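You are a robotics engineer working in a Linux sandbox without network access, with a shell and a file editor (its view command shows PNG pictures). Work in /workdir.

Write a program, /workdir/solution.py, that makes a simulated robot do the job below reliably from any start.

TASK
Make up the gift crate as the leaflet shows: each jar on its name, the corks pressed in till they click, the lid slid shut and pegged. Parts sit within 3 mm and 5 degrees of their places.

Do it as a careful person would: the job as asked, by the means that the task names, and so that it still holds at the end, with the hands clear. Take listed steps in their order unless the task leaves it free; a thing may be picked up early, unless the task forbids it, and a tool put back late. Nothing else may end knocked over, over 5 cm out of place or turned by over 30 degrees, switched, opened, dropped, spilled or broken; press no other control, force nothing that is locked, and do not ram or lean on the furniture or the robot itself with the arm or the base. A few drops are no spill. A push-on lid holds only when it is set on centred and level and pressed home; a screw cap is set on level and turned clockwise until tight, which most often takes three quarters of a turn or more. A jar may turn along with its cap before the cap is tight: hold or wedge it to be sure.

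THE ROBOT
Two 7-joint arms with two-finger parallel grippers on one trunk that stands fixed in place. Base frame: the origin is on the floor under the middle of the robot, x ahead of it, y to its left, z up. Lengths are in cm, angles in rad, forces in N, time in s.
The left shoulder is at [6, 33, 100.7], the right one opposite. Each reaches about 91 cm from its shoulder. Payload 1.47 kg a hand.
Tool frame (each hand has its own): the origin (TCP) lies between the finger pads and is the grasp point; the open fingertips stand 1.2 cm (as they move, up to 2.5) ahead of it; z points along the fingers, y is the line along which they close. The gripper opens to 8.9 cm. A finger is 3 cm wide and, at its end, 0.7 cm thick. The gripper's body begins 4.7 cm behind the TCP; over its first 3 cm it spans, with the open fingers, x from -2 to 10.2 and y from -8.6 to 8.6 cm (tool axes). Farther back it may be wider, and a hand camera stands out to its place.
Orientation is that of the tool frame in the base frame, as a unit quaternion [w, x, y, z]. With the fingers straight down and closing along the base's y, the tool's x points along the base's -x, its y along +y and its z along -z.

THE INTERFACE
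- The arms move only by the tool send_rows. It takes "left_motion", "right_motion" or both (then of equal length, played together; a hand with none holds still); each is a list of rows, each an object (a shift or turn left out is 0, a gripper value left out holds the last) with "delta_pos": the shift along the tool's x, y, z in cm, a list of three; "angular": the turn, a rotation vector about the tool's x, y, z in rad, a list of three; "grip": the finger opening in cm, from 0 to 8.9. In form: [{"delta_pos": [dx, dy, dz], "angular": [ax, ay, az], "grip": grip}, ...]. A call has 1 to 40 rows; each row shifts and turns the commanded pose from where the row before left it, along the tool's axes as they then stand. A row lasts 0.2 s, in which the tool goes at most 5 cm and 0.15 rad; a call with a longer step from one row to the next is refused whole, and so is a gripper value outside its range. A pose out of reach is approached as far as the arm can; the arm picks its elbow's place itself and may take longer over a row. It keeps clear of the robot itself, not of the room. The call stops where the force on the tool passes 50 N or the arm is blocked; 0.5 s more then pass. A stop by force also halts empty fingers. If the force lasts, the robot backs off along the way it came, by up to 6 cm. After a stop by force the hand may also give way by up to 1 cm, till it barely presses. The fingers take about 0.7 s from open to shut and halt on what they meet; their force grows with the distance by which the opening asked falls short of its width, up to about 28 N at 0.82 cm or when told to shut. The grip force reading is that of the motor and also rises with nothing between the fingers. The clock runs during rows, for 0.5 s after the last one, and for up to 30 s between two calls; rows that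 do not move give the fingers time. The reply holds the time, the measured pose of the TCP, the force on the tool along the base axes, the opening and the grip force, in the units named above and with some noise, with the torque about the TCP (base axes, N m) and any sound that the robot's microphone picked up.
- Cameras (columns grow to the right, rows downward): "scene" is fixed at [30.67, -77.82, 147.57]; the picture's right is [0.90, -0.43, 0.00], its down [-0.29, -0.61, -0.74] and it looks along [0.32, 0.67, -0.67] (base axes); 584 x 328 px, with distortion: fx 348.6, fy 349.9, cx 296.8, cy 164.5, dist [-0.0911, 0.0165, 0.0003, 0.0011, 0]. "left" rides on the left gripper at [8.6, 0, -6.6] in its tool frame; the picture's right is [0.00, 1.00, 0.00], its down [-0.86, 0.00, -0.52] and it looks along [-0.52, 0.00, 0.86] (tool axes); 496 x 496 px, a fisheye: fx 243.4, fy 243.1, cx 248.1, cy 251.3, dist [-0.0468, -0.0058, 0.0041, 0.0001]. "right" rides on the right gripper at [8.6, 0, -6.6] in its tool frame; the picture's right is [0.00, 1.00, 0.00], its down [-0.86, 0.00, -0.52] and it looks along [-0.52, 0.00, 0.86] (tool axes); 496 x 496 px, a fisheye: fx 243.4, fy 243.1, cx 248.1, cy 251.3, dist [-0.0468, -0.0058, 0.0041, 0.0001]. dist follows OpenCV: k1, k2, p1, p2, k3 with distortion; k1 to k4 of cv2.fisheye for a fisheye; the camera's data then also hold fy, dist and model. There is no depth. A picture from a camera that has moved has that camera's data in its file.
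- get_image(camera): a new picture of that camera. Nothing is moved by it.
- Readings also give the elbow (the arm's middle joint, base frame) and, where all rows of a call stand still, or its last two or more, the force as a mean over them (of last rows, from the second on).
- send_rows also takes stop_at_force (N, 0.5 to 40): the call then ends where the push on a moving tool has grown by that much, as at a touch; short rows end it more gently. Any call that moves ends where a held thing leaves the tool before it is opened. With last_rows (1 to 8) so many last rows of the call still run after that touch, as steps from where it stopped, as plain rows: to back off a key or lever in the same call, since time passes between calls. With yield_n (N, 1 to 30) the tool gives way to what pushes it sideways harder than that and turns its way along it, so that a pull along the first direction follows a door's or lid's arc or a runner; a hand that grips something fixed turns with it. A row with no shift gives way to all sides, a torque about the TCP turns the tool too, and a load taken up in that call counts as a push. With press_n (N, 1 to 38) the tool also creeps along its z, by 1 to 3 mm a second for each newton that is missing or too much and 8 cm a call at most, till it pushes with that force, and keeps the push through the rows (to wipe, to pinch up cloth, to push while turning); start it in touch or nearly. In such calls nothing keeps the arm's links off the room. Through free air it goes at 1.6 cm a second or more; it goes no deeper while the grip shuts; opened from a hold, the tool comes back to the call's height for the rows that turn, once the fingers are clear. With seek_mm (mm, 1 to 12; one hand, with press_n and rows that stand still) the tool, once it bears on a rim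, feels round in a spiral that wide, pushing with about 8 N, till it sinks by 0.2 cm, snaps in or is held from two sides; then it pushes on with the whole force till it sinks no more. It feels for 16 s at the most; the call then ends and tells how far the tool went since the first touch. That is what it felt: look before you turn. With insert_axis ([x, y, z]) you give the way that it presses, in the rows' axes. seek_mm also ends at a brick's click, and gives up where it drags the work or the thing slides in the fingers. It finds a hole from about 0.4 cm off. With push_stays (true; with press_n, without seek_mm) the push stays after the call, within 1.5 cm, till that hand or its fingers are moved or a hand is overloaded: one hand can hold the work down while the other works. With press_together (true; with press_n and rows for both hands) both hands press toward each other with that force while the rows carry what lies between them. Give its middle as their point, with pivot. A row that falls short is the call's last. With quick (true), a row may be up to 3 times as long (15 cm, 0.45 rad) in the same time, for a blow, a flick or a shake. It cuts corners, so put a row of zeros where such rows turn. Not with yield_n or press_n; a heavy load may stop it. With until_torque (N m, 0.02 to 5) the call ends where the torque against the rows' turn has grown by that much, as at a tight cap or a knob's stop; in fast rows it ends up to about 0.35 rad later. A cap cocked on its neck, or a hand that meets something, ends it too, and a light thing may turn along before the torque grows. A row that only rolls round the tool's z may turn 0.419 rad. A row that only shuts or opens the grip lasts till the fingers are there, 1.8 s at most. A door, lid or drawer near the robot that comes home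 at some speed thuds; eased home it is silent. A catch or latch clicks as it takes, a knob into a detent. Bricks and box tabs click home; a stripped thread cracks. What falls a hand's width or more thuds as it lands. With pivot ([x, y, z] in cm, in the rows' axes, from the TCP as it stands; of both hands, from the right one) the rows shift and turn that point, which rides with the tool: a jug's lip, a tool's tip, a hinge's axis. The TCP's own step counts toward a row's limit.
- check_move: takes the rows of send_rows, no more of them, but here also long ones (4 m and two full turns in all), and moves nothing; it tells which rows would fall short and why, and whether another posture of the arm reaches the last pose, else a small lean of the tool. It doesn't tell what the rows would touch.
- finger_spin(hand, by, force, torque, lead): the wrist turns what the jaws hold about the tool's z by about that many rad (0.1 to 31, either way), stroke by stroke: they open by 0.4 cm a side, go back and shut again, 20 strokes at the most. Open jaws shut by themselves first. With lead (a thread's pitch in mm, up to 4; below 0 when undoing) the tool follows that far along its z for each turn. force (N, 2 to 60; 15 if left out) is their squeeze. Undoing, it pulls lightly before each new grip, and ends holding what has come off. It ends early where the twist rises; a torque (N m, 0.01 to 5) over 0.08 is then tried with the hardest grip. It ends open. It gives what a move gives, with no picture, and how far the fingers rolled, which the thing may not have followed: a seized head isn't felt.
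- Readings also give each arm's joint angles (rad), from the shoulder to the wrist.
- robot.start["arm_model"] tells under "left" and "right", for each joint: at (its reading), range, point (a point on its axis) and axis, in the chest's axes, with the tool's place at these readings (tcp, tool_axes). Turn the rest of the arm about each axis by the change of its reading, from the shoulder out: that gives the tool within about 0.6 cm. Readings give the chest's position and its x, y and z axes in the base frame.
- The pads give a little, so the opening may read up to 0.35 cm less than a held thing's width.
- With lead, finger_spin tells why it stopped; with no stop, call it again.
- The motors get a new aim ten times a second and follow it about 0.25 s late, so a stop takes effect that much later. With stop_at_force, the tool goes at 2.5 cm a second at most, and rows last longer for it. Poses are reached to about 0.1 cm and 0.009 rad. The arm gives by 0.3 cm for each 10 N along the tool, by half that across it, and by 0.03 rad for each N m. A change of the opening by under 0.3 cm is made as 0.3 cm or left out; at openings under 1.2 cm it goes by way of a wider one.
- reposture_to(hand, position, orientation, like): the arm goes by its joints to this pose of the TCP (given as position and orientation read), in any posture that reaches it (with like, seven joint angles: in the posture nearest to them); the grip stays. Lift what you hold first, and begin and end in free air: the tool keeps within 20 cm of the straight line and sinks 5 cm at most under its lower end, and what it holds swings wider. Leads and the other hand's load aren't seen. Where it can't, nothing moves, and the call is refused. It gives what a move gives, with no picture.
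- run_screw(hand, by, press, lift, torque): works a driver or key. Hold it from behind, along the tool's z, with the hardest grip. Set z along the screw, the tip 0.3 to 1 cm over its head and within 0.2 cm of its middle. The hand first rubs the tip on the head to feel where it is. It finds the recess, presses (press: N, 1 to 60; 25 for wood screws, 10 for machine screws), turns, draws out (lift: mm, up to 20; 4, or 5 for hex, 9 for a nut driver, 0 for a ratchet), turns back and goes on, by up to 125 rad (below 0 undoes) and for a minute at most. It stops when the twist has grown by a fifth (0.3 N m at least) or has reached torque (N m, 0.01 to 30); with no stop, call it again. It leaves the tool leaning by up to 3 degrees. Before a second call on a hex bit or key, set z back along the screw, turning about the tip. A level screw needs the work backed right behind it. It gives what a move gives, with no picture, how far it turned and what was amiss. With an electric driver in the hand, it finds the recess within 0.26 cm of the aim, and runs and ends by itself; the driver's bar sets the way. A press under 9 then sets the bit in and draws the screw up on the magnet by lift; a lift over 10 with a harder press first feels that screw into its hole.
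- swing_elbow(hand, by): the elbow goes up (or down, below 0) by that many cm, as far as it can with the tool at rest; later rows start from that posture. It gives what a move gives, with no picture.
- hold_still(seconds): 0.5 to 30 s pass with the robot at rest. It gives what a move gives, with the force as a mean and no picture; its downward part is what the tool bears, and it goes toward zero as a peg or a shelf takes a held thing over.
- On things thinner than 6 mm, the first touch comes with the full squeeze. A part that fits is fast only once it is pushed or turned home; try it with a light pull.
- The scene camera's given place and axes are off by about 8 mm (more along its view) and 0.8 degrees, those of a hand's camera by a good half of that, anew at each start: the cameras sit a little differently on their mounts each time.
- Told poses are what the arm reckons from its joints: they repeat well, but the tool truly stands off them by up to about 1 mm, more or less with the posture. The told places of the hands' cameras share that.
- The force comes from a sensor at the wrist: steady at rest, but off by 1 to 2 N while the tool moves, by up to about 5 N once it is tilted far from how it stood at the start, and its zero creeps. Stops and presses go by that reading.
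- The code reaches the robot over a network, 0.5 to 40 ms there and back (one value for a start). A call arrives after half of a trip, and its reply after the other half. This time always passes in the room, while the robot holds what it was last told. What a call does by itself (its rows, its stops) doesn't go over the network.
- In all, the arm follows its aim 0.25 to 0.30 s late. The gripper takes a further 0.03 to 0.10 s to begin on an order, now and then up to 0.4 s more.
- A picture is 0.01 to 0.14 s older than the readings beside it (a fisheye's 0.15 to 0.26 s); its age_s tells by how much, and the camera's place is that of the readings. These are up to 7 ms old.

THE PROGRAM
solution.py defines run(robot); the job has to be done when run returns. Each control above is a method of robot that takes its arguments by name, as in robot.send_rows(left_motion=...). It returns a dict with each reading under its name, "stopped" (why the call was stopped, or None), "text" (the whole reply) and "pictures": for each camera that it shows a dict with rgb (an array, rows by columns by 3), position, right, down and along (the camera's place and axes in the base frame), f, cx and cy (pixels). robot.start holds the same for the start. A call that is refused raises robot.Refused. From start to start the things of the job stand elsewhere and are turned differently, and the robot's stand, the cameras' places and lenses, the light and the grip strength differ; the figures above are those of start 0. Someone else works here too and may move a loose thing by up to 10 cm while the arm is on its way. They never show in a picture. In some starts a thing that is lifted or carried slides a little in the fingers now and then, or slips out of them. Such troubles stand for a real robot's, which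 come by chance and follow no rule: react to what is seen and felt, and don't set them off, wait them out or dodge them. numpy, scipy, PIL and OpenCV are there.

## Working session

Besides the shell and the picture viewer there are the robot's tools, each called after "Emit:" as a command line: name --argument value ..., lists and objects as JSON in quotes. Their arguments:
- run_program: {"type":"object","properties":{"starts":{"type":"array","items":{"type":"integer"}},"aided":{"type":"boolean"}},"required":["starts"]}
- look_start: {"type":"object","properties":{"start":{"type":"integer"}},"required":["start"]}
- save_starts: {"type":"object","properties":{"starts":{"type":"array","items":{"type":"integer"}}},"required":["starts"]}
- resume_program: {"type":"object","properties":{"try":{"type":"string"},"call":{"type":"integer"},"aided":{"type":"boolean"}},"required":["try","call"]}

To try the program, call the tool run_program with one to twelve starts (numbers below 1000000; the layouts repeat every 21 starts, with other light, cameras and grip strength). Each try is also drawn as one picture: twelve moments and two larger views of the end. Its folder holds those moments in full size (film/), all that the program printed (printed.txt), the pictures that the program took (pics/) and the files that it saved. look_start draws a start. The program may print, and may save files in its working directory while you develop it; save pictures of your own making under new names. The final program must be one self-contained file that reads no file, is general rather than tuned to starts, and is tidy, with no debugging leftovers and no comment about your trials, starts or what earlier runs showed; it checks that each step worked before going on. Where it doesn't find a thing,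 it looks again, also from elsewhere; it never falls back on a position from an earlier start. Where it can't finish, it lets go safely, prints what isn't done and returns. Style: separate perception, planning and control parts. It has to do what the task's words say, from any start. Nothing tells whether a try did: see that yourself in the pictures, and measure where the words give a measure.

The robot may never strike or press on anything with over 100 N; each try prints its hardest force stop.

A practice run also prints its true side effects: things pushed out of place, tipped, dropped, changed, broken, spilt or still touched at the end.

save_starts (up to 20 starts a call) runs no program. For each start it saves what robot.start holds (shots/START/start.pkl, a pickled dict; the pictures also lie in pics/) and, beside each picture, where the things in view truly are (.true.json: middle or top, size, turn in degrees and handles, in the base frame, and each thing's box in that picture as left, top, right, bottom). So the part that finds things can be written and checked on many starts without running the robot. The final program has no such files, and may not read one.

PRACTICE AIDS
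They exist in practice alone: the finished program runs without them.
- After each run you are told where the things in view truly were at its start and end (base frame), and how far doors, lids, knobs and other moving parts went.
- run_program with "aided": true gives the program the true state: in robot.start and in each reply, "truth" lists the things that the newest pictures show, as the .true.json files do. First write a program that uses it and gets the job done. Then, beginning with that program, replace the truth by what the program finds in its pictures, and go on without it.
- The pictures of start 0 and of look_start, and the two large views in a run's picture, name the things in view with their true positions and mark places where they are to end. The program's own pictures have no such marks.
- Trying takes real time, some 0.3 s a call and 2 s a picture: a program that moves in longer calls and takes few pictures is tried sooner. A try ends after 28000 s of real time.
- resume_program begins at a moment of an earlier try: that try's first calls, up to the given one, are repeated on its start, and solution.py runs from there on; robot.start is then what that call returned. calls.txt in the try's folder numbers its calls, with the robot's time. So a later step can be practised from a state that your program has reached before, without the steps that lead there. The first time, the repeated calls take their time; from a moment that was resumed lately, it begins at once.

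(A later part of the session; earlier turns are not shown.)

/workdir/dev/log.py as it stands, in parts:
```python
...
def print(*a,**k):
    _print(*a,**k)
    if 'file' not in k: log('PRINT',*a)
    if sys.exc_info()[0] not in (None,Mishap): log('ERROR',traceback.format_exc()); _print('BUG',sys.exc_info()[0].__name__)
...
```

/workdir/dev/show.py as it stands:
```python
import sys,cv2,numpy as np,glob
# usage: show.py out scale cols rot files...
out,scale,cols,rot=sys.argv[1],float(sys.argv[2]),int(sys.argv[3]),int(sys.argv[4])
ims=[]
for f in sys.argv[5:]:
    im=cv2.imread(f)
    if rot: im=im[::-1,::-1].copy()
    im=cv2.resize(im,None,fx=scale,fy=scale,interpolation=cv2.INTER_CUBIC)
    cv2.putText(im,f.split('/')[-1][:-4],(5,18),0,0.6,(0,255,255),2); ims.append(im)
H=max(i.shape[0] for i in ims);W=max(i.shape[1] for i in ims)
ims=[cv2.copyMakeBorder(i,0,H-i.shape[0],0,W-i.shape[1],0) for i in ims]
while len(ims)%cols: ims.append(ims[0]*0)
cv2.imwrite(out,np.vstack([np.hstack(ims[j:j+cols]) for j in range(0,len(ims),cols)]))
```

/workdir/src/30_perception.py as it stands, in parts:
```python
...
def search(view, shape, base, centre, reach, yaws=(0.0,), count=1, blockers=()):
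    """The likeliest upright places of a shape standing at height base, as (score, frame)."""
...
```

```bash
cd /workdir && ls runs/036_start20/pics | grep png | sed -n 1,150p | tr '\n' ' '; python3 dev/show.py /tmp/a.png 1.1 2 0 runs/036_start20/film/0[0-5]*.png; cat src/40_planning.py | grep -n "def plan_drag" -A32
```

```text
000_left.png 000_right.png 000_scene.png 005_right.png 008_right.png 010_right.png 013_right.png 016_right.png 018_right.png 028_left.png 030_left.png 033_left.png 035_left.png 038_left.png 040_left.png 048_left.png 051_left.png 053_left.png 056_left.png 060_right.png 062_right.png 065_right.png 067_right.png 070_right.png 072_right.png 078_right.png 080_right.png 092_right.png 094_right.png 096_right.png 104_right.png 106_left.png 111_right.png 116_right.png 123_right.png 125_right.png 132_right.png 134_left.png 139_right.png 144_right.png 150_right.png 153_right.png 160_right.png 162_left.png 166_right.png 171_right.png 178_right.png 180_right.png 187_right.png 189_left.png 193_right.png 198_right.png 204_right.png 208_left.png 210_left.png 216_left.png 226_left.png 228_left.png 230_left.png 237_left.png 246_left.png 257_left.png 268_left.png 270_left.png 272_left.png 279_left.png 289_right.png 292_left.png 294_left.png 300_left.png 310_right.png 318_right.png 321_left.png 323_left.png 330_left.png 339_left.png 341_left.png 343_left.png 350_left.png 359_left.png 368_left.png 370_left.png 372_left.png 378_left.png 388_right.png 391_left.png 393_left.png 407_right.png 409_right.png 416_right.png 425_right.png 428_left.png 430_left.png 437_left.png 446_left.png 454_left.png 456_left.png 463_left.png 472_left.png 480_left.png 482_left.png 489_left.png 498_right.png 507_left.png 510_left.png 516_left.png 526_right.png 536_left.png 538_left.png 548_left.png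 551_right.png 553_right.png 562_right.png 565_left.png 573_left.png 575_left.png 584_left.png 587_right.png 590_right.png 592_right.png 594_right.png 596_right.png 602_right.png 604_left.png 615_right.png 618_left.png 624_right.png 626_right.png 628_right.png 631_left.png 633_left.png 635_left.png 638_right.png 640_right.png 643_left.png 645_left.png 648_right.png 650_right.png 652_right.png 656_left.png 658_left.png 660_left.png 663_right.png 665_right.png 668_left.png 670_left.png 673_right.png 676_right.png 678_right.png 681_left.png 317:def plan_drag(scene):
318-    """Draws the crate by its front wall to where both arms work in it with ease; None if that gains little."""
319-    crate = scene.crate
320-    loose = [thing for thing in scene.resting(crate) if not thing.packed]
321-
322-    def strain(frame):
323-        """How far the crate's ends are beyond easy reach, and how much it crowds the loose things."""
324-        ends = frame([(-1.5 * PITCH, 0, 0), (1.5 * PITCH, 0, 0)])
325-        total = max(0.0, *(np.linalg.norm((end - SHOULDER[side])[:2]) - EASY_REACH for end, side in zip(ends, SIDES)))
326-        for thing in loose:
327-            plan = frame.local(thing.frame(thing.shape.underside))[:, :2]
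328-            gap = np.linalg.norm(plan - np.clip(plan, CRATE.plan.min(0), CRATE.plan.max(0)), axis=1).min()
329-            total += 3.0 * max(0.0, (4.2 if thing.shape.width < 1 else 1.5) - gap)
330-        return total
331-
332-    now, options = strain(crate.frame), []
333-    if now <= 1.0 or any(crowds(CRATE, crate.frame, thing) for thing in loose):
334-        return None
335-    for dx, dy, turning in product(np.arange(4, -12.1, -1.0), np.arange(-6, 6.1, 1.5), (0.0, -0.08, 0.08, -0.16, 0.16)):
336-        way = [Frame(crate.frame.p + k * np.array([dx, dy, 0]), turn_z(crate.frame.yaw + k * turning))
337-               for k in np.linspace(0, 1, 9)]
338-        gain = now - strain(way[-1])
339-        if gain > 1.0:
340-            options.append((0.25 * np.hypot(dx, dy) + 4 * abs(turning) - gain, way))
341-    relief = Relief([solid for thing in loose for solid in thing.solids()] + scene.fixtures
342-                    + [solid for thing in scene.things for solid in thing.stand], 0.8)
343-    grips = edge_grips(np.array([0.0, -6.8, RIM]), (0.0, np.pi), 0.8, 1.2, LEANS)
344-    for _, way in sorted(options, key=lambda option: option[0]):
345-        counts = [np.sum(relief.room(frame.raised(0.1)(CRATE.underside)[:, None]) < 0) for frame in way]
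346-        if counts[-1] == 0 and max(counts) <= counts[0]:
347-            return plan_taking(scene, crate, rigid_options(scene, crate, grips, [(0.0, way[-1:])], 0.8, 2.2))
348-    return None
349-
```

View /tmp/a.png

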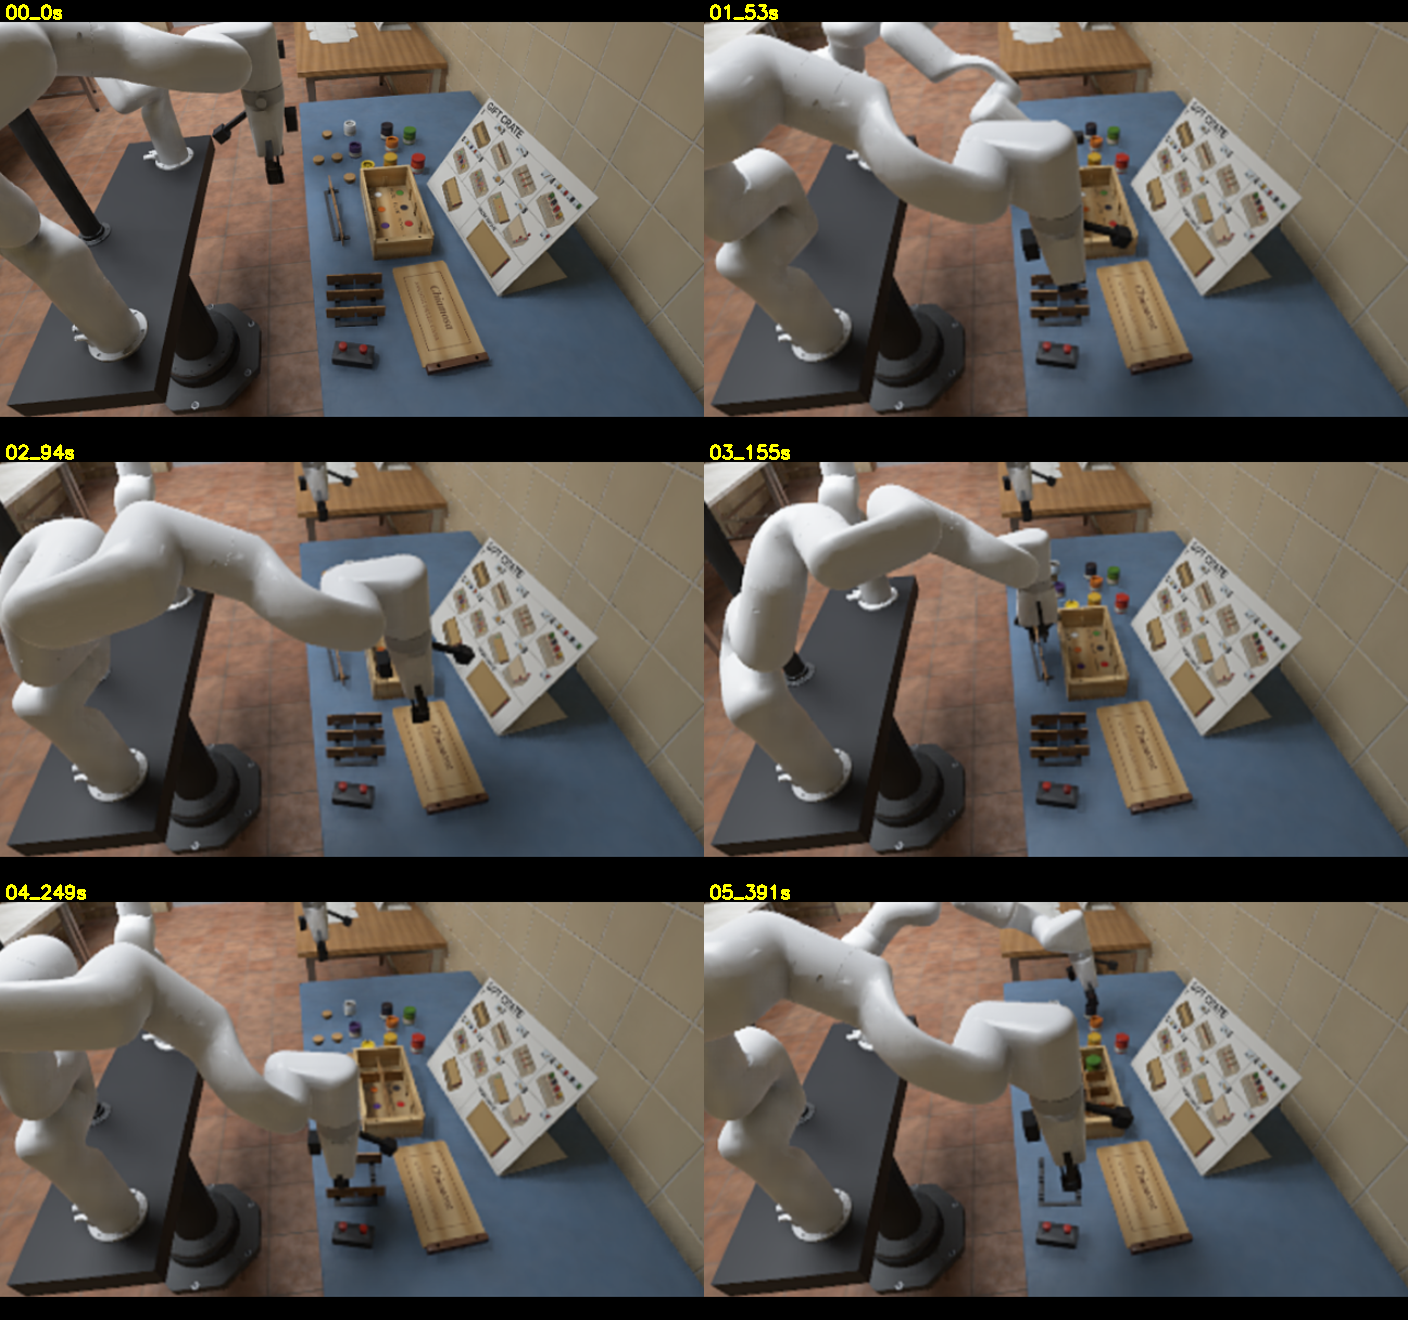

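```bash
cd /workdir/runs/036_start20/pics && python3 /workdir/dev/show.py /tmp/a.png 0.75 4 1 584_left.png 587_right.png 590_right.png 592_right.png 594_right.png 596_right.png 602_right.png 604_left.png 615_right.png 618_left.png 624_right.png 626_right.png; sed -n 545,572p ../calls.txt | awk '{printf "%s %s %s | ", $1,$2,$4} END {print ""}'
```

```text
545 1154.9 send_rows | 546 1154.9 get_image | 547 1157.4 send_rows | 548 1160.6 send_rows | 549 1161.7 send_rows | 550 1166.3 send_rows | 551 1169.1 send_rows | 552 1173.9 send_rows | 553 1175.5 send_rows | 554 1181.3 send_rows | 555 1182.5 send_rows | 556 1183.7 send_rows | 557 1183.8 get_image | 558 1186.8 send_rows | 559 1189.2 send_rows | 560 1189.2 get_image | 561 1193.5 send_rows | 562 1197.5 send_rows | 563 1201.4 send_rows | 564 1204.6 send_rows | 565 1204.7 get_image | 566 1206.8 send_rows | 567 1206.8 get_image | 568 1209.7 send_rows | 569 1209.7 get_image | 570 1214.2 send_rows | 571 1217.6 send_rows | 572 1217.6 get_image | 
```

View /tmp/a.png

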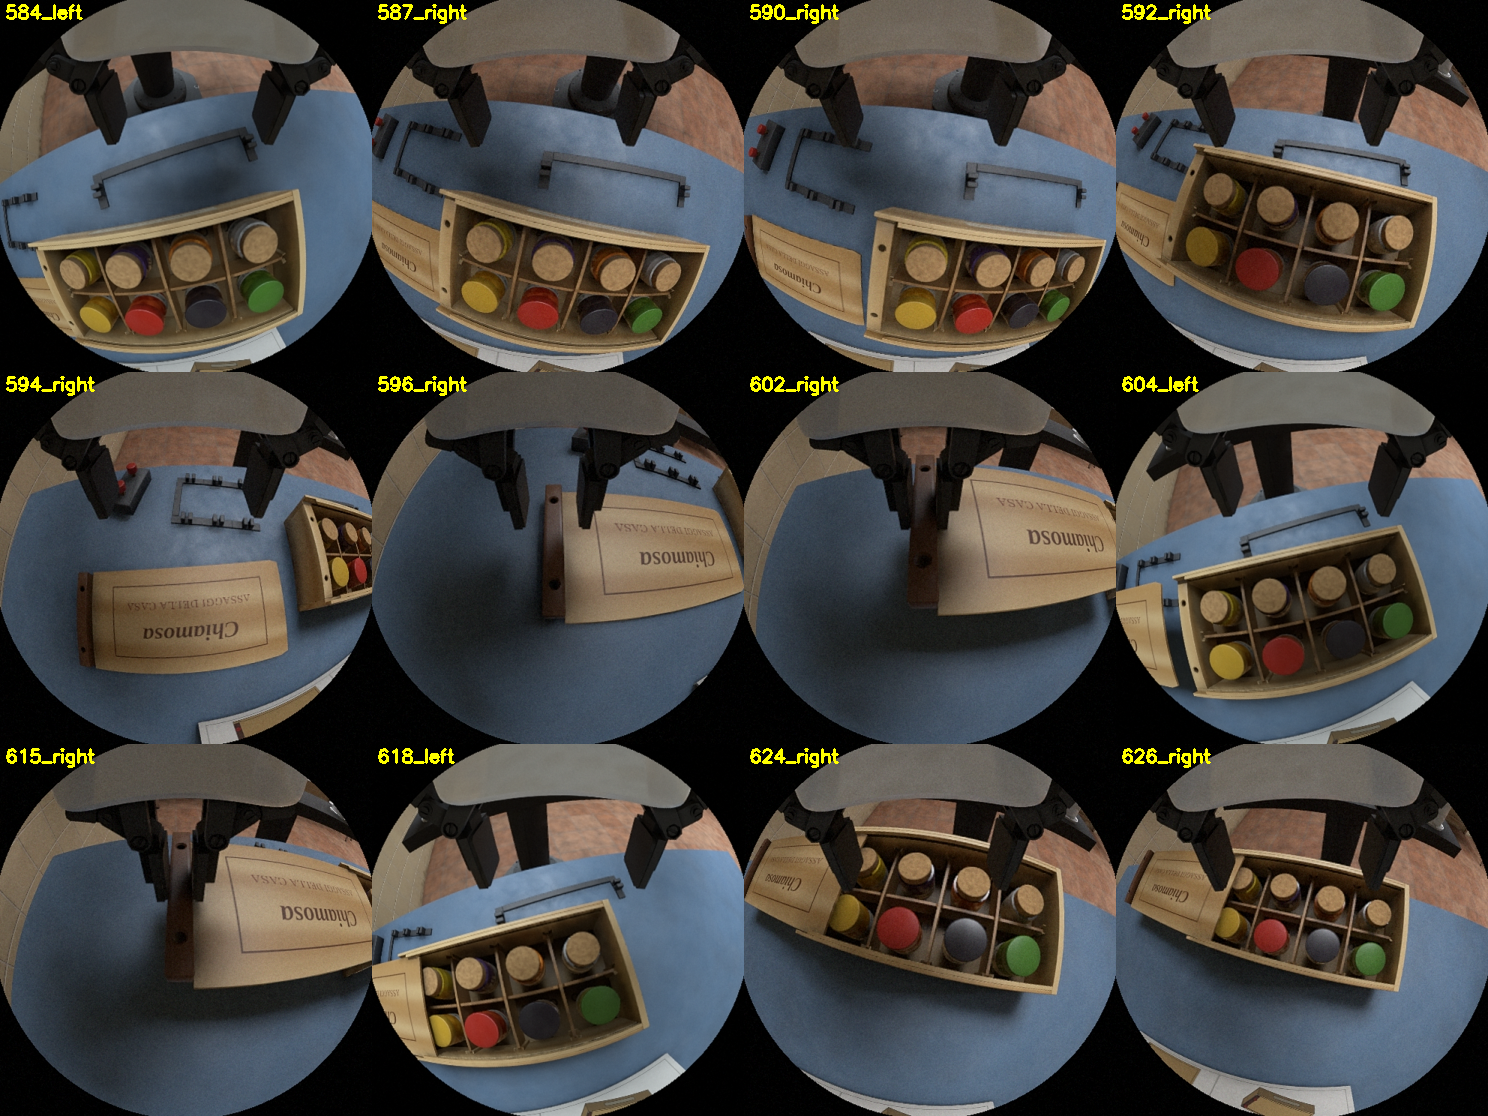

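```bash
cd /workdir && cat dev/log.py dev/rs.py dev/b.sh dev/l.sh; grep -n "LID" src/20_kit.py src/40_planning.py; grep -n "def plan_lid" -A14 src/40_planning.py
```

```text
# dev wrappers: log every call, keep every picture
import sys,pickle,time,inspect,traceback
np.set_printoptions(precision=2,suppress=True,linewidth=170)
LOG=open('log.txt','w'); PICS=open('data.pkl','wb'); NP=[0]; TRUTH=[None]; NCALL=[0]; LAST=[None]
def log(*a): print(*a,file=LOG,flush=True)
_print=print
def print(*a,**k):
    _print(*a,**k)
    if 'file' not in k: log('PRINT',*a)
    if sys.exc_info()[0] not in (None,Mishap): log('ERROR',traceback.format_exc()); _print('BUG',sys.exc_info()[0].__name__)
def where():
    return '>'.join([f'{f.function}:{f.lineno}' if f.function not in('send','call','attempt','run','wrapped') else '' for f in inspect.stack(0)[2:9] if f.function not in('send','call','attempt','run','wrapped','<module>','_run_code')][::-1])
def things(o):
    t=o.get('truth'); return None if t is None else (t if isinstance(t,list) else t['things'])
class Spy:
    def __init__(s,r): s.r=r; s.start=r.start; s.Refused=r.Refused; s.job=None
    def get_image(s,camera):
        o=s.r.get_image(camera=camera); NCALL[0]+=1; h=s.job.arms.hands[camera]; sc=s.job.scene
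        pic=dict(o['pictures'][camera]); pic['rgb']=cv2.imencode('.png',np.ascontiguousarray(pic['rgb']))[1]
        pickle.dump(dict(n=NP[0],side=camera,pic=pic,p=h.pose.p,opening=h.opening,err=h.mount_error,truth=things(o),where=where(),
            hold=None if not h.hold else (sc.held.name,h.hold.p,h.hold.R),state=state(s.job),things=[(t.name,t.frame.p,t.frame.R,t.packed) for t in sc.things]),PICS); PICS.flush()
        x=''
        if things(o):
            TRUTH[0]=things(o)
            h=next((q for q in s.job.arms.hands.values() if q.hold),h)
            if h.hold:
                c=sc.held.frame([0,0,np.mean([0,sc.held.shape.heights[1]])])
                T=[t for t in things(o) if sc.held.name in t['name']]
                if T: t=min(T,key=lambda t:np.linalg.norm(t['centre']-c)); x=f"held {sc.held.name} off {(t['centre']-c)@turn_z(h.pose.yaw)} tilt {t.get('tilt')}"
        log(f'#{NCALL[0]} PIC {NP[0]} {camera[0]} {where()}',x); NP[0]+=1
        return o
    def __getattr__(s,n):
        def f(**k):
            try: o=getattr(s.r,n)(**k)
            except s.Refused as e:
                log('REFUSED',n,{a:np.round(b,2) if a in('position','orientation','like') else b for a,b in k.items() if 'motion' not in a},e); raise
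            NCALL[0]+=1; LAST[0]=o
            if n=='check_move': log(f'#{NCALL[0]} check',o['text']); return o
            side=k.get('hand') or ('left' if 'left_motion' in k else 'right')
            w,x,y,z=o[side+'_orientation']; a=np.degrees(tool_angles(Rotation.from_quat([x,y,z,w]).as_matrix()))
            extra=' '.join(l for l in o['text'].split('\n') if any(q in l.lower() for q in('sound','click','thud','heard','seek','felt','sank','short of')))
            log(f"#{NCALL[0]} {o['time_s']:.0f}s {side[0]} {where()} p{np.array(o[side+'_position'])} a{np.round(a)} F{np.array(o[side+'_wrist_force'])} w{o[side+'_grip_width']} g{o[side+'_grasp_force']} J{np.round(o[side+'_joint angles'],1)}",o['stopped'] or '',extra)
            return o
        return f
def wrap_fn(name,show):
    fn=globals()[name]
    def wrapped(*a,**k):
        t=time.process_time(); r=fn(*a,**k); log('  ',name,show(r,*a),'%.1fs'%(time.process_time()-t)); return r
    globals()[name]=wrapped
def dg(x): return int(round(np.degrees(x)))
def opt(o): return o and f'{o.side} c{o.cost:.1f} w{o.width:.1f}/{o.opening:.1f} {o.grip.p} z{o.grip.R[:,2]} y{o.grip.R[:,1]}'
wrap_fn('plan_move',lambda r,*a:f'{opt(r[0])} to {r[0] and r[0].journey[-1].p} halfway {r[1]}')
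wrap_fn('plan_taking',lambda o,*a:f'{opt(o)} of {len(a[2])}')
wrap_fn('plan_pinches',lambda r,*a:f'{len(r)} {opt(r[0]) if r else ""}')
wrap_fn('plan_handover',lambda r,*a:r and f'{opt(r[0])} -> {opt(r[1])} at {r[2].p}')
wrap_fn('plan_layout',lambda r,*a:r and r.p)
wrap_fn('plan_shove',lambda r,*a:r)
wrap_fn('find_anywhere',lambda r,*a:f'score {r[0]:.2f} {r[1](a[1].sketch.middle)} tilt {dg(r[1].tilt)}')
_find=Surveyor.find_fallen
def find_fallen(s,t):
    _find(s,t); T=[u for u in TRUTH[0] or [] if t.name in u['name']]; u=T and min(T,key=lambda u:np.linalg.norm(u['centre']-t.middle))
    log('FOUND',t.name,'pic',NP[0]-4,t.middle,'crate',s.scene.crate.frame.local(t.middle),'tilt',dg(t.frame.tilt),u and f"true {u.get('tilt')} err {t.middle-u['centre']}")
Surveyor.find_fallen=find_fallen
wrap_fn('plan_press',lambda o,*a:o and f'{o.side} c{o.cost:.1f} ln{dg(o.lean)} y{dg(o.yaw)} {a[3:]} b{o.behind}')
wrap_fn('calibrate',lambda r,*a:f'{r[0][:3]} {np.degrees(r[0][3:])} {r[1].p} sh{r[2]:.2f} {a[2:]}')
_Fit=Fit
class Fit(_Fit):
    def __init__(s,views,shape,frame,*a,**k):
        _Fit.__init__(s,views,shape,frame,*a,**k); x=''
        if TRUTH[0] and shape is not CORK and s.frame.tilt<0.01:
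            c=s.frame([0.4 if shape is CRATE else 0,0,shape.heights[1]/2]); t=min(TRUTH[0],key=lambda t:np.linalg.norm(t['centre']-c)); x=f"{t['name']} err {(c-t['centre'])[:2]}"
        log(f'   fit {shape.colour}{shape.radius:.0f} {s.frame.p} y{np.degrees(s.frame.yaw):.1f} t{np.degrees(s.frame.tilt):.1f} moved {s.frame.p-frame.p} n{s.count} sh{s.share:.2f} dbt{s.doubt.max():.2f}',x)
def state(job):
    sc=job.scene; F=lambda f:None if f is None else (f.p,f.R); SO=lambda L:[(F(s.frame),s.half,s.round) for s in L]
    return dict(things=[(t.name,F(t.local),t.packed,t.lost,SO(t.stand)) for t in sc.things],fixtures=SO(sc.fixtures),base=job.base.name,
        held=sc.things.index(sc.held) if sc.held else None,origin=F(job.origin),
        hands={k:(h.mount_error,h.height_error,F(h.pose),F(h.hold),h.opening) for k,h in job.arms.hands.items()})
def shape_of(n): return {'crate':CRATE,'cork':CORK,'lid':LID,'long divider':LONG_DIVIDER,'short divider':SHORT_DIVIDER,'peg':PEG}.get(n) or JARS[n.split()[0]]
def restore(job,st):
    sc=job.scene; SO=lambda L:[Solid(Frame(*f),h,r) for f,h,r in L]; sc.things=[sc.crate]; sc.fixtures=SO(st['fixtures'])
    for n,f,packed,lost,stand in st['things']:
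        t=sc.crate if n=='crate' else sc.add(n,shape_of(n),Frame())
        t.local,t.carrier,t.lost,t.stand=Frame(*f),sc.crate if packed else None,lost,SO(stand)
        t.home=t.frame
        if n==st['base']: job.base=t
    job.settled=sc.crate.frame
    for k,h in job.arms.hands.items(): h.mount_error,h.height_error=st['hands'][k][:2]; h.aimed=h.pose
_in_guides=Job.in_guides
def in_guides(s,h,down):
    r=_in_guides(s,h,down); d=s.scene.held; y=(s.crate.frame@down).local(d.frame(d.shape.underside))[:,1]; log('GUIDES',r,'%.2f %.2f'%(y.min(),y.max())); return r
Job.in_guides=in_guides
_creep=Hand.creep
def creep(h,goal,*a,**k):
    r=_creep(h,goal,*a,**k); m=goal.inverse()@h.pose; e=np.linalg.norm([*m.p,*(12*turn_vector(m.R))])
    if r and e>0.3: log('SHORT %.2f'%e,m.p,where())
    return r
Hand.creep=creep
class DevJob(Job):
    first=0; last=999; skip=False
    def steps(s):
        s.all=Job.steps(s); return s.all[s.first:s.last]
    def let_go(s):
        s.note(); Job.let_go(s)
    def note(s):
        pickle.dump(dict(call=NCALL[0],step=s.k,state=state(s)),STATES); STATES.flush(); log('STEP',s.k,s.all[s.k][0],'after call',NCALL[0])
    def attempt(s,what,step,*a):
        if step!=s.let_go: s.k=s.k+1 if hasattr(s,'k') else s.first; s.note()
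        return Job.attempt(s,what,step,*a)
def verdict(T):
    if not T: return
    log('TRUTH',[{k:v for k,v in t.items() if k not in('box','size','handles')} for t in T])
    c=[t for t in T if 'crate' in t['name']][0]; F=Frame.upright(*c['centre'][:2],74,np.radians(c['yaw']))@Frame((-0.4,0,0))
    J=[np.linalg.norm((F.local(np.array(t['centre']))-CELLS[t['name'].split()[0]])[:2])+(9 if t['tilt']>3 else 0) for t in T if 'jar' in t['name']]
    L=[F.local(np.array(t['centre'])) for t in T if 'sliding' in t['name'] or 'peg' in t['name']]
    print('VERDICT jars',len(J),'max %.2f'%max(J),'lid,pegs',*[np.round(l,1) for l in L])
STATES=open('states.pkl','wb')
RESUME=[None]; EXPERIMENT=[None]
def run(robot):
    spy=Spy(robot); job=spy.job=DevJob(spy)
    if RESUME[0]:
        folder,call=RESUME[0][:2]
        with open('/workdir/runs/'+folder+'/states.pkl','rb') as f:
            while True:
                d=pickle.load(f)
                if d['call']==call: break
        restore(job,d['state']); job.first=d['step']; NCALL[0]=call
        if len(RESUME[0])>2: job.last=RESUME[0][2]
    try: EXPERIMENT[0](job) if EXPERIMENT[0] else job.run()
    except Exception as e:
        log(traceback.format_exc())
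        try:
            for s in SIDES: spy.get_image(s)
        except Exception: pass
        print('FAILED',repr(e),traceback.extract_tb(e.__traceback__)[-1].name,'call',NCALL[0])
    try: verdict(things(robot.get_image(camera='right')))
    except Exception as e: _print('no verdict',repr(e))
    print('cpu %.0f pics %d calls %d'%(time.process_time(),NP[0],NCALL[0]))
RESUME[0]=('032_start88',55,10)
def ex(job):
    with open('/workdir/runs/032_start88/data.pkl','rb') as f:
        while True:
            d=pickle.load(f)
            if d['n']==26: break
    old=job.crate.frame; div=job.scene.of(LONG_DIVIDER)[0]; plan=plan_taking(job.scene,div,divider_options(job.scene,div,Frame((0,0,FLOOR))))
    st=d['state']; h=job.arms.hands['right']; new=Frame(*st['things'][0][1])
    def retrieve(thing,options):
        del job.retrieve
        job.origin=div.frame; h.hold=Frame(*st['hands']['right'][3]); h.held_width=0.33; job.scene.held=div; div.set(h.pose@h.hold)
        job.crate.set(new); plan.journey=[new@old.inverse()@f for f in plan.journey]; del job.eyes.locate
        return h,plan
    job.retrieve=retrieve; job.eyes.locate=lambda *a:None; job.run()
EXPERIMENT[0]=ex
#!/bin/bash
cd /workdir; cat src/*.py $(for a in "$@"; do echo dev/$a.py; done) > solution.py; python3 -m py_compile solution.py
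#!/bin/bash
# l.sh run from to [width] : log lines between call numbers, shortened
f=$(ls -d runs/*$1 | tail -1)/log.txt
awk -v a=$2 -v b=$3 '/^#[0-9]+ /{n=substr($1,2)+0} n>=a&&n<=b' $f | sed -E 's/:[0-9]+//g; '"${5:-s/J\[[^]]*\]//;}"' s/>(travel>move|rise>move)/>mv/; s/look_at>look/look_at/; s/ +/ /g; s/\[ /[/g; s/ \]/]/g; s/stopped in row [0-9]+ \([a-z ]+\): the force on the tool changed.*/TOUCH/; s/ (r|l) [a-z_]+>([a-z_]+>[a-z_>]+)/ \1 \2/; s/-0\. /0 /g; s/\. / /g; s/\.\]/]/g' | cut -c1-${4:-170}
src/20_kit.py:38:LID_PLATE, BAR_X, BAR_TOP = 0.42, 12.76, 1.93
src/20_kit.py:142:    dabs = [((x, y, LID_PLATE), UP, 1.0, "wood") for x, y in product(xs, ys)]
src/20_kit.py:144:    strokes = [((x, y, LID_PLATE), (1, 0, 0), 1.0, UP, UP) for x, y in product(xs, (-6.75, 6.75))]
src/20_kit.py:146:                for (x, z), y in product(((-13.55, LID_PLATE), (12.0, BAR_TOP), (13.6, BAR_TOP)), ys)]
src/20_kit.py:249:    contours = [Edges(plate, LID_PLATE, "wood", sides=(0, 2, 4)),
src/20_kit.py:250:                Edges(plate, LID_PLATE, "wood", "bar", sides=(3,)),
src/20_kit.py:252:                Edges(rectangle((-10.35, 8.74), (-4.53, 4.53)), LID_PLATE, "wood", "wood")]
src/20_kit.py:254:    solids = [Solid.box((-13.6, 12.0), (-6.75, 6.75), (0, LID_PLATE)),
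src/20_kit.py:256:    shape = Shape("wood", rectangle((-13.6, 13.9), (-6.75, 6.75)), (0, LID_PLATE), contours, solids)
src/20_kit.py:278:CRATE, LID, CORK, PEG = crate_shape(), lid_shape(), cork_shape(), peg_shape()
src/40_planning.py:296:LID_SHUT = Frame((HOLES[0][0] - BAR_X, 0.0, SILL))
src/40_planning.py:297:LID_TRAVEL = 27.2     # from where its leading edge is level with the crate's low end
src/40_planning.py:303:    outs = (8.0, 0.0) if lid.packed else (LID_TRAVEL + 2, 8.0, 0.0)
src/40_planning.py:304:    journey = [scene.crate.frame @ LID_SHUT.shifted((out, 0, 0.2)) for out in outs]
300:def plan_lid(scene, lid):
301-    grips = [(cost + 0.1 * abs(along), grip) for along in (0.0, 2.0, -2.0)
302-             for cost, grip in edge_grips(np.array([BAR_X, along, BAR_TOP]), (np.pi / 2, -np.pi / 2), 1.6, 1.35)]
303-    outs = (8.0, 0.0) if lid.packed else (LID_TRAVEL + 2, 8.0, 0.0)
304-    journey = [scene.crate.frame @ LID_SHUT.shifted((out, 0, 0.2)) for out in outs]
305-    return plan_taking(scene, lid, rigid_options(scene, lid, grips, [(0.0, journey)], 1.6, 3.4))
306-
307-
308-def plan_touch(side, tips, yaw):
309-    """Shut fingers at a point, as upright as the reach allows."""
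310-    for lean in LEANS:
311-        pose = tool_at(tips, tool_axes(yaw, lean), 0.0)
312-        if within_reach(side, pose.p, pose.R, 5.0):
313-            return pose
314-    return None
```

```bash
cd /workdir && cat src/50_control.py
```

```text
# ======================================================================================
# Control
# ======================================================================================

class Mishap(Exception):
    """A try at a step went wrong; the step may be tried again."""


def need(result, otherwise):
    if not result:
        raise Mishap(otherwise)
    return result


class Hand:
    """Moves one arm and keeps its latest readings."""

    def __init__(self, robot, side, scene):
        self.robot, self.side, self.scene = robot, side, scene
        self.reply = robot.start
        self.mount_error = np.zeros(6)
        self.height_error = 0.0
        self.hold = None         # the frame of what it carries, in the tool frame
        self.held_width = 0.0
        self.clicks = 0          # how many clicks were heard during its moves
        self.aimed = self.pose   # the commanded pose, which the next rows go on from

    def reading(self, name):
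        return self.reply[f"{self.side}_{name}"]

    @property
    def pose(self):
        w, x, y, z = self.reading("orientation")
        return Frame(self.reading("position"), Rotation.from_quat([x, y, z, w]).as_matrix()).raised(-self.height_error)

    @property
    def opening(self):
        return max(0.0, float(self.reading("grip_width")))

    def call(self, control, **arguments):
        try:
            self.reply = getattr(self.robot, control)(**arguments)
        except self.robot.Refused as refusal:
            raise Mishap(f"a move of the {self.side} arm was refused: {refusal}") from refusal
        self.aimed = self.pose
        self.clicks += bool(re.search(r"heard:.*(snap|click)", self.reply["text"]))
        if self.hold:
            self.follow_load()

    def follow_load(self):
        thing = self.scene.held
        thing.set(self.pose @ self.hold)
        told = f"({self.side} hand): the held thing left" in (self.reply["stopped"] or "")
        if told or self.opening < max(self.held_width - 0.5, 0.12):
            thing.lost, self.hold, self.scene.held = True, None, None
            raise Mishap(f"the {thing.name} slipped out of the fingers")

    def send(self, rows, goal=None, **options):
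        """Plays the rows, which lead to the goal if one is given; tells whether they ran to their end."""
        for first in range(0, len(rows), 40):
            self.call("send_rows", **{f"{self.side}_motion": rows[first:first + 40]}, **options)
            if self.reply["stopped"]:
                return False
        if goal and np.linalg.norm(goal.p - self.pose.p) < 0.3:
            self.aimed = pose_between(goal, self.pose, 0.25, self.side)
        return True

    def rows_through(self, poses, pace, turn_pace=0.135):
        """Rows from the present pose through the given ones, easing in and out of each leg."""
        rows, here = [], self.aimed
        for goal in poses:
            start, span = here, pose_numbers(goal, self.side) - pose_numbers(here, self.side)
            length = max(np.linalg.norm(span[:3]) / pace, np.linalg.norm(span[3:]) / turn_pace)
            count = int(np.ceil(length)) + (2 if length > 1 else 0) or 1
            weights = np.minimum(1.0, np.minimum(np.arange(count) + 1, count - np.arange(count)) / 2.5)
            for share in np.cumsum(weights) / weights.sum():
                there = pose_between(start, goal, share, self.side)
                step = here.inverse() @ there
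                rows.append({"delta_pos": step.p.tolist(), "angular": turn_vector(step.R).tolist()})
                here = there
        return rows

    def move(self, *poses, pace=4.0, grip=None):
        """Goes through the poses; what it is left short by, as after a push, is made up for."""
        for legs in (poses, poses[-1:]):
            rows = self.rows_through(legs, pace) + [{}, {}]
            if grip is not None:
                rows[0]["grip"] = float(grip)
            need(self.send(rows, poses[-1]), f"the {self.side} arm was stopped")
            short = np.linalg.norm(self.pose.p - poses[-1].p)
            if not 0.3 < short < 3.5 or np.linalg.norm(self.reading("wrist_force")) > 8:
                break

    def back_off(self, length):
        self.move(self.aimed.shifted(-length * self.aimed.R[:, 2]), pace=1.5)

    def close_on(self, plan):
        """Shuts the fingers; tells whether they hold something as wide as planned, and else opens them again."""
        self.grip(0.0)
        if self.reply["stopped"]:
            self.grip(0.0)
        holds = abs(self.opening - plan.width) < min(0.35, plan.width / 2)
        if not holds:
            self.grip(plan.opening)
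        return holds

    def rise(self, height, pace=1.0):
        self.move(self.aimed.raised(height), pace=pace)

    def points(self, *openings):
        """The edges of the gripper and of its load, in the tool frame."""
        points = hand_points(self.opening, *openings)
        if self.hold:
            load = self.hold(self.scene.held.shape.hull)
            points = np.vstack([points, load, load + SAG * UP])
        return points

    def head_for(self, goal, grip=None):
        """Goes to a pose over everything that stands in the way; tells whether the arm got there."""
        points = self.points() if grip is None else self.points(grip)
        *lift, goal = route(self.scene, self.side, self.pose, goal, points)
        if grip is not None and lift and self.opening < grip - 0.3:
            self.move(lift.pop(0))
        self.move(*lift, goal, pace=2.5 if self.hold else 4.0, grip=grip)
        return np.linalg.norm(self.pose.p - goal.p) < 0.6

    def travel(self, goal, grip=None):
        """Goes to a pose; an arm that falls short of it tries again from a fresh posture."""
        if not self.head_for(goal, grip):
            self.head_for(PARKED[self.side])
            self.reposture(PARKED[self.side])
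            need(self.head_for(goal, grip), f"the {self.side} arm falls short")

    def creep(self, goal, force=5.0, pace=0.3, turn_pace=0.04):
        """Goes slowly till it is there or touches something; tells whether it got there."""
        free = self.send(self.rows_through([goal], pace, turn_pace) + [{}], goal, stop_at_force=force)
        miss = goal.inverse() @ self.pose
        short = np.linalg.norm([*miss.p, *(12.0 * turn_vector(miss.R))])
        need(not free or short < 0.7, f"the {self.side} arm falls short")
        return free

    def press(self, force, seconds=2.0, drag=None, **options):
        """Pushes straight down with a force, then drags sideways if asked; starts in touch or nearly."""
        rows = [{} for _ in range(int(seconds / 0.2))]
        if drag is not None:
            rows += self.rows_through([self.aimed.shifted(drag)], 0.08) + [{}, {}]
        self.send(rows, press_n=force, insert_axis=(-self.pose.R[2]).tolist(), **options)

    def grip(self, opening):
        self.send([{"grip": float(opening)}, {}], self.aimed)

    def reposture(self, pose):
        """Goes to a pose with the elbow up and the shoulder well inside its range."""
        sign = 1 if self.side == "right" else -1
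        ahead = bearing(self.side, pose.p)
        like = [sign * ahead, 0.4, 0.0, 1.8, 0.0, 0.9, sign * wrap(ahead - tool_angles(pose.R)[0])]
        x, y, z, w = Rotation.from_matrix(pose.R).as_quat()
        self.call("reposture_to", hand=self.side, position=pose.raised(self.height_error).p.tolist(),
                  orientation=[w, x, y, z], like=like)

    @property
    def contorted(self):
        """Whether the arm has drifted into a posture that costs it reach, as with its wrist bent backwards."""
        joints = self.reading("joint angles")
        return joints[5] < 0.1 or abs(joints[4]) > 1.8 or abs(joints[2]) > 1.5

    def park(self):
        there = np.linalg.norm(self.pose.p - PARKED[self.side].p) < 2 or self.head_for(PARKED[self.side])
        if self.contorted or not there:
            self.reposture(PARKED[self.side])

    def look(self, pose=None, grip=None):
        """A view from as near a pose as the arm gets."""
        if pose:
            self.head_for(pose, grip)
        picture = self.robot.get_image(camera=self.side)["pictures"][self.side]
        return View(picture, self.pose.p, self.opening, self.mount_error)

    def look_at(self, point, height=22.0, yaw=None, back=0.0):
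        pose = viewpoint(self.scene, self.side, self.points(0.0, WIDE_OPEN), point, height, yaw, back)
        return self.look(pose, None if self.hold else WIDE_OPEN)


class Arms:
    """The two hands, which mostly work one at a time."""

    def __init__(self, robot, scene):
        self.hands = {side: Hand(robot, side, scene) for side in SIDES}

    def other(self, hand):
        return next(other for other in self.hands.values() if other is not hand)

    def use(self, side):
        """The hand on one side, with the other one out of its way."""
        hand = self.hands[side]
        self.other(hand).park()
        if hand.contorted and not hand.hold:
            hand.park()
        return hand

    def nearer(self, point):
        return self.use("left" if point[1] > 4 else "right")
```

```bash
cd /workdir && python3 - <<'E'
import glob,re,collections
n=0
for f in sorted(glob.glob('runs/0[23]*/log.txt')):
    L=[l for l in open(f) if 'start_lid' in l and re.search(r'start_lid:\d+>creep',l) ]
    if not L: continue
    n+=1
    s=''.join('T' if 'stopped' in l else '.' for l in L)
    last=L[-1]
    F=re.search(r'F\[([^\]]*)\]',last).group(1)
    M=[l for l in open(f) if re.search(r'shut_lid:\d+>creep',l)]
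    m=''.join('T' if 'stopped' in l else '.' for l in M)
    print(f.split('/')[1][:12],s,re.sub(' +',' ',F),'|',m, end=' ;  ' if n%3 else '\n')
print(n)
E
```

```text
022_start48 T..... -0.4 -0.1 0.2 | ... ;  022_start49 .... -0.2 0.6 -0.3 | ... ;  023_start50 .... -0.1 0.3 0.2 | ...
023_start51 ....  0.3 0.6 -0.7 | ... ;  023_start52 ....  1. -0.1 0.1 | ... ;  023_start53 ....  0.4 -0.7 -0.9 | ...
023_start54 ....  1.2 0.6 -0.5 | ... ;  023_start55 ....  1.4 -1.4 1.2 | ... ;  026_start63 .... 0.7 1.2 0.2 | ...
026_start64 ....  0.4 -0.2 0.8 | ... ;  026_start65 .... 1.2 0.8 0.7 | ... ;  026_start66 ....  0.2 -0.9 -0.6 | ...
026_start67 .... -0.1 -0.5 -0.9 | ... ;  026_start68 .... -0.5 -0.1 0.6 | ... ;  026_start69 .... 0.4 0.5 0.2 | ...
026_start70 ....  0.5 0.6 -0.8 | ... ;  026_start71 ....  0. -0.1 0.5 | ... ;  026_start72 ....  1.4 -1.3 -1.1 | ...
026_start73 .... -0.1 -0.5 0.4 | ... ;  026_start74 .... -0.1 0.1 0.8 | ... ;  027_start75 ....  0.1 -1. -3.2 | ...
027_start76 .... -1.1 0.6 0.9 | ... ;  027_start77 ....  1.6 -2.6 0.1 | ... ;  027_start78 .... 0.6 0.6 1.  | ...
027_start80 ...T. -0.5 2.4 2.  |  ;  027_start81 ....  1.2 -0.3 0.  | ... ;  027_start82 .... -0.5 -0.3 -1.2 | ...
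031_start84 .... -0.1 -0.5 -0.4 | ... ;  031_start86 .... -0.9 0.5 -0.6 | ... ;  031_start88 ....  0.6 -1. -0.9 | 
032_start85 .... 0.6 1.2 0.5 | ... ;  032_start86 .... -1.9 0.1 -0.4 | ... ;  032_start87 ....  0.3 -0.6 0.  | ...
032_start89 .... -0.2 0.9 -0.4 | ... ;  032_start90 ....  1.4 -0.8 -0.7 | ... ;  032_start91 ....  0.8 -0.1 -0.1 | ...
032_start92 ....  1.2 0.1 -0.9 | ... ;  032_start93 .... -0.5 0.3 -0.7 | ... ;  032_start94 ....  0.3 0. -0.2 | ...
032_start95 .... -0.6 -0.3 -1.1 | ... ;  032_start96 .... 1.1 0.5 0.  | ... ;  035_start100 ....  0.8 -0.1 -1.3 | ...
035_start101 ....  0.6 0.2 -1.  | ... ;  035_start102 ....  0.3 -0.3 -0.6 | ... ;  035_start97 .... -0.4 -1.1 -0.2 | ...
035_start98 ....  1. -0.1 0.3 | ... ;  46
```

```bash
cd /workdir && f=runs/027_start80/log.txt; n=$(grep -n "STEP.*the lid" $f | head -1 | cut -d: -f1); sed -n "$n,+60p" $f | sed -E 's/:[0-9]+//g; s/J\[[^]]*\]//; s/ +/ /g' | cut -c1-210; tail -3 runs/027_start80/printed.txt
```

```text
STEP 42 the lid after call 3134
#3135 6282s r look_at>look>head_for>move p[63.18 -8.49 88.03] a[11. 10. 0.] F[-0.1 -0.4 0.3] w8.88 g0.0 
#3136 PIC 1091 r start_lid>locate>glance>look_at>look 
 fit wood16 [70.39 -7.26 74. ] y-92.7 t0.0 moved [ 0.07 -0.17 0. ] n399 sh0.88 dbt0.01 gift crate err [-0.03 -0.06]
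#3137 6286s r look_at>look>head_for>move p[ 69.7 -38.76 88.06] a[-3. 10. -0.] F[-0.1 -0.7 0.3] w8.88 g0.1 
#3138 PIC 1092 r start_lid>locate>glance>look_at>look 
 fit wood15 [ 76.92 -39.02 74. ] y-82.3 t0.0 moved [-0.03 -0.08 0. ] n359 sh1.00 dbt0.01 sliding lid err [-0.18 -0.02]
 plan_taking right c0.3 w1.6/3.4 [12.76 -0.65 3.38] z[ 0. 0.26 -0.97] y[ 1. -0. 0.] of 24 0.0s
#3139 6288s r take>travel>head_for>move p[ 78.04 -51.76 81.18] a[ 8. 15. 0.] F[-0.1 -0.5 0.2] w3.36 g0.0 
#3140 PIC 1093 r start_lid>take>look 
 fit wood15 [ 76.96 -39.17 74. ] y-82.3 t0.0 moved [ 0.03 -0.05 0. ] n302 sh0.92 dbt0.01 sliding lid err [-0.14 -0.17]
#3141 6290s r start_lid>take>move p[ 78.05 -51.89 79.71] a[ 8. 15. 0.] F[-0.2 -0.5 0.3] w3.36 g0.1 
#3142 6293s r start_lid>take>creep p[ 78.1 -51.91 77.48] a[ 8. 15. 0.] F[ 0. -0.6 0.2] w3.36 g0.0 
#3143 6294s r take>close_on>close_on>grip p[ 78.1 -51.91 77.48] a[ 8. 15. 0.] F[-0.2 -1. 0.1] w1.6 g25.8 
#3144 6296s r start_lid>take>rise>move p[ 78.09 -51.91 79.45] a[ 8. 15. -0.] F[-0.1 -0.3 -0.6] w1.6 g25.4 
#3145 6299s r start_lid>travel>head_for>move p[ 67.75 -50.02 84.47] a[-2. 15. 0.] F[-0.1 -0.7 -0.4] w1.6 g25.9 
#3146 PIC 1094 r start_lid>check_hold>look held lid off [0.12 0.09 0.75] tilt 0
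 fit wood15 [ 68.88 -37.28 81.04] y-92.4 t0.2 moved [-0.04 0. -0. ] n186 sh0.88 dbt0.03 sliding lid err [-0.12 -0.08]
#3147 6304s l look_at>look>head_for>move p[63.2 -5.21 90.08] a[-16. 10. -0.] F[-1. 2.3 -3.2] w8.88 g0.1 
#3148 PIC 1095 l start_lid>brace>look_at>look held lid off [ 0.13 -0.01 0.75] tilt 0
 fit wood16 [70.46 -7.25 74. ] y-92.9 t0.0 moved [0.07 0.01 0. ] n427 sh0.93 dbt0.01 gift crate err [ 0.04 -0.05]
#3149 6306s l brace>travel>head_for>move p[71.17 7.94 86.15] a[-3. -0. -0.] F[-1.3 3. -2.9] w0.0 g19.1 
#3150 6309s l start_lid>brace>creep p[71.2 7.89 81.22] a[-3. -0. 0.] F[-1.4 2.3 -3. ] w0.0 g19.3 
#3151 6310s r start_lid>move p[ 67.7 -49.93 84.43] a[-3. 15. -0.] F[-0.3 -0.7 -0.6] w1.6 g25.8 
#3152 6315s r start_lid>creep p[ 67.92 -46.7 84.42] a[-3. 15. 0.] F[-0.5 -0.7 -0.4] w1.6 g26.1 
#3153 6318s r start_lid>creep p[ 67.91 -46.61 83.79] a[-3. 15. 0.] F[-0.2 -0.5 0.3] w1.6 g25.8 
#3154 6322s r start_lid>creep p[ 68.06 -43.91 83.75] a[-3. 15. -0.] F[ 0.5 -2.1 0.2] w1.6 g25.6 
#3155 6324s r start_lid>creep p[ 68.04 -43.03 83.84] a[-3. 15. -0.] F[0. 1.4 0.4] w1.6 g25.7 stopped in row 6 (right hand): the force on the tool changed by as much as was asked; the commanded pose now lies on 
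#3156 6330s r start_lid>creep p[ 67.67 -50.04 83.8 ] a[-3. 15. 0.] F[-0.5 2.4 2. ] w1.6 g26.5 
#3157 6331s r start_lid>travel>head_for>move p[ 67.73 -50.11 84.38] a[-3. 15. -0.] F[-0.3 -0.8 -0.9] w1.6 g25.8 
#3158 PIC 1096 r start_lid>check_hold>look held lid off [ 0.03 -0. 0.42] tilt 0
 fit wood15 [ 68.86 -37.4 80.47] y-92.6 t0.7 moved [-0.07 0. 0.08] n205 sh0.91 dbt0.04 
#3159 6333s l look_at>look>head_for>move p[71.25 8.05 84.76] a[-3. -0. 0.] F[-0.6 2.2 -2.9] w0.0 g18.4 
#3160 6336s l look_at>look>head_for>move p[63.39 -5.14 90.15] a[-16. 10. -0.] F[-1.1 2.2 -2.9] w8.88 g0.0 
#3161 PIC 1097 l start_lid>brace>look_at>look held lid off [0.03 0.1 0.82] tilt 0
 fit wood16 [70.46 -6.67 74. ] y-93.4 t0.0 moved [0. 0.59 0. ] n214 sh0.47 dbt0.05 short divider err [0.04 0.34]
PRINT Trouble with the lid: the crate has moved.
STEP 42 the lid after call 3161
#3162 6339s l let_go>park>head_for>move p[58.04 42.1 96.13] a[-0. 6. -0.] F[-1.1 2.1 -2.7] w8.88 g0.0 
#3163 6343s r set_down>travel>head_for>move p[ 78.2 -52.61 81.75] a[ 7. 16. 0.] F[ 0.1 -5.5 8.2] w1.68 g26.1 
#3164 6347s r set_down>travel>head_for>move p[ 57.86 -41.64 95.26] a[ 1. 5. -0.] F[ 0. -0.6 0.2] w0.0 g21.4 stopped in row 19 (right hand): the held thing left the tool; the commanded pose is now the measured o
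PRINT Trouble with the lid: the lid slipped out of the fingers.
STEP 42 the lid after call 3164
#3165 6350s r look_at>look>head_for>move p[63.23 -8.62 88.03] a[11. 10. -0.] F[-0.1 -0.6 0.2] w8.88 g0.0 
#3166 PIC 1098 r start_lid>locate>glance>look_at>look 
 fit wood16 [70.19 -7.2 74. ] y-91.7 t0.0 moved [-0.27 0.05 0. ] n56 sh0.12 dbt0.05 pepper jar err [7.28 2.5 ]
#3167 6352s r look_at>look>head_for>move p[62.78 -6.52 93.06] a[12. 10. 0.] F[ 0. -0.6 0. ] w8.88 g0.0 
#3168 PIC 1099 r start_lid>locate>find>look_at>look 
#3169 6355s r look_at>look>head_for>move p[49.93 -7.78 93.06] a[14. 10. -0.] F[ 0. -0.1 0.3] w8.88 g0.1 
#3170 PIC 1100 r start_lid>locate>find>look_at>look 
 fit wood16 [60.15 -6.03 74. ] y-93.1 t0.0 moved [-0.15 -0.33 0. ] n197 sh0.43 dbt0.05 short divider err [0.42 0.17]
 fit wood16 [41.55 -9.24 74. ] y-93.8 t0.0 moved [-0.16 1.26 0. ] n27 sh0.12 dbt0.07 honey jar err [-16.28 -6.74]
#3171 6358s r use>park>head_for>move p[ 58.01 -41.99 96.03] a[0. 6. 0.] F[-0.1 -0.6 0.2] w8.88 g0.0 
#3172 6362s l look_at>look>head_for>move p[77.41 9.05 92.51] a[-9. 15. -0.] F[-1.4 2.2 -3.4] w8.88 g0.1 
#3173 PIC 1101 l start_lid>locate>find>look_at>look 
 fit wood16 [95.1 -2.16 74. ] y-91.4 t0.0 moved [-0.6 0.34 0. ] n59 sh0.19 dbt0.04 saffron jar err [ 25.59 -13.56]
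#3174 6364s l look_at>look>head_for>move p[66.68 20.67 93.14] a[-5. 10. 0.] F[-1.4 2.1 -3.1] w8.88 g0.1 
#3175 PIC 1102 l start_lid>locate>find>look_at>look 
#3176 6367s l use>park>head_for>move p[57.95 42.09 96.15] a[-0. 6. -0.] F[-1.2 2.3 -2.8] w8.88 g0.0 
#3177 6369s r look_at>look>head_for>move p[ 50.68 -32.1 93.05] a[ 1. 10. -0.] F[ 0. -0.6 0. ] w8.88 g0.1 
#3178 PIC 1103 r start_lid>locate>find>look_at>look 
Not done: the lid, peg 1, peg 2.
VERDICT jars 8 max 37.10 lid,pegs [23.7  0.4  8.1] [40.5 -0.8  2.6] [42.4  2.6  2.6]
cpu 886 pics 1179 calls 3382
```

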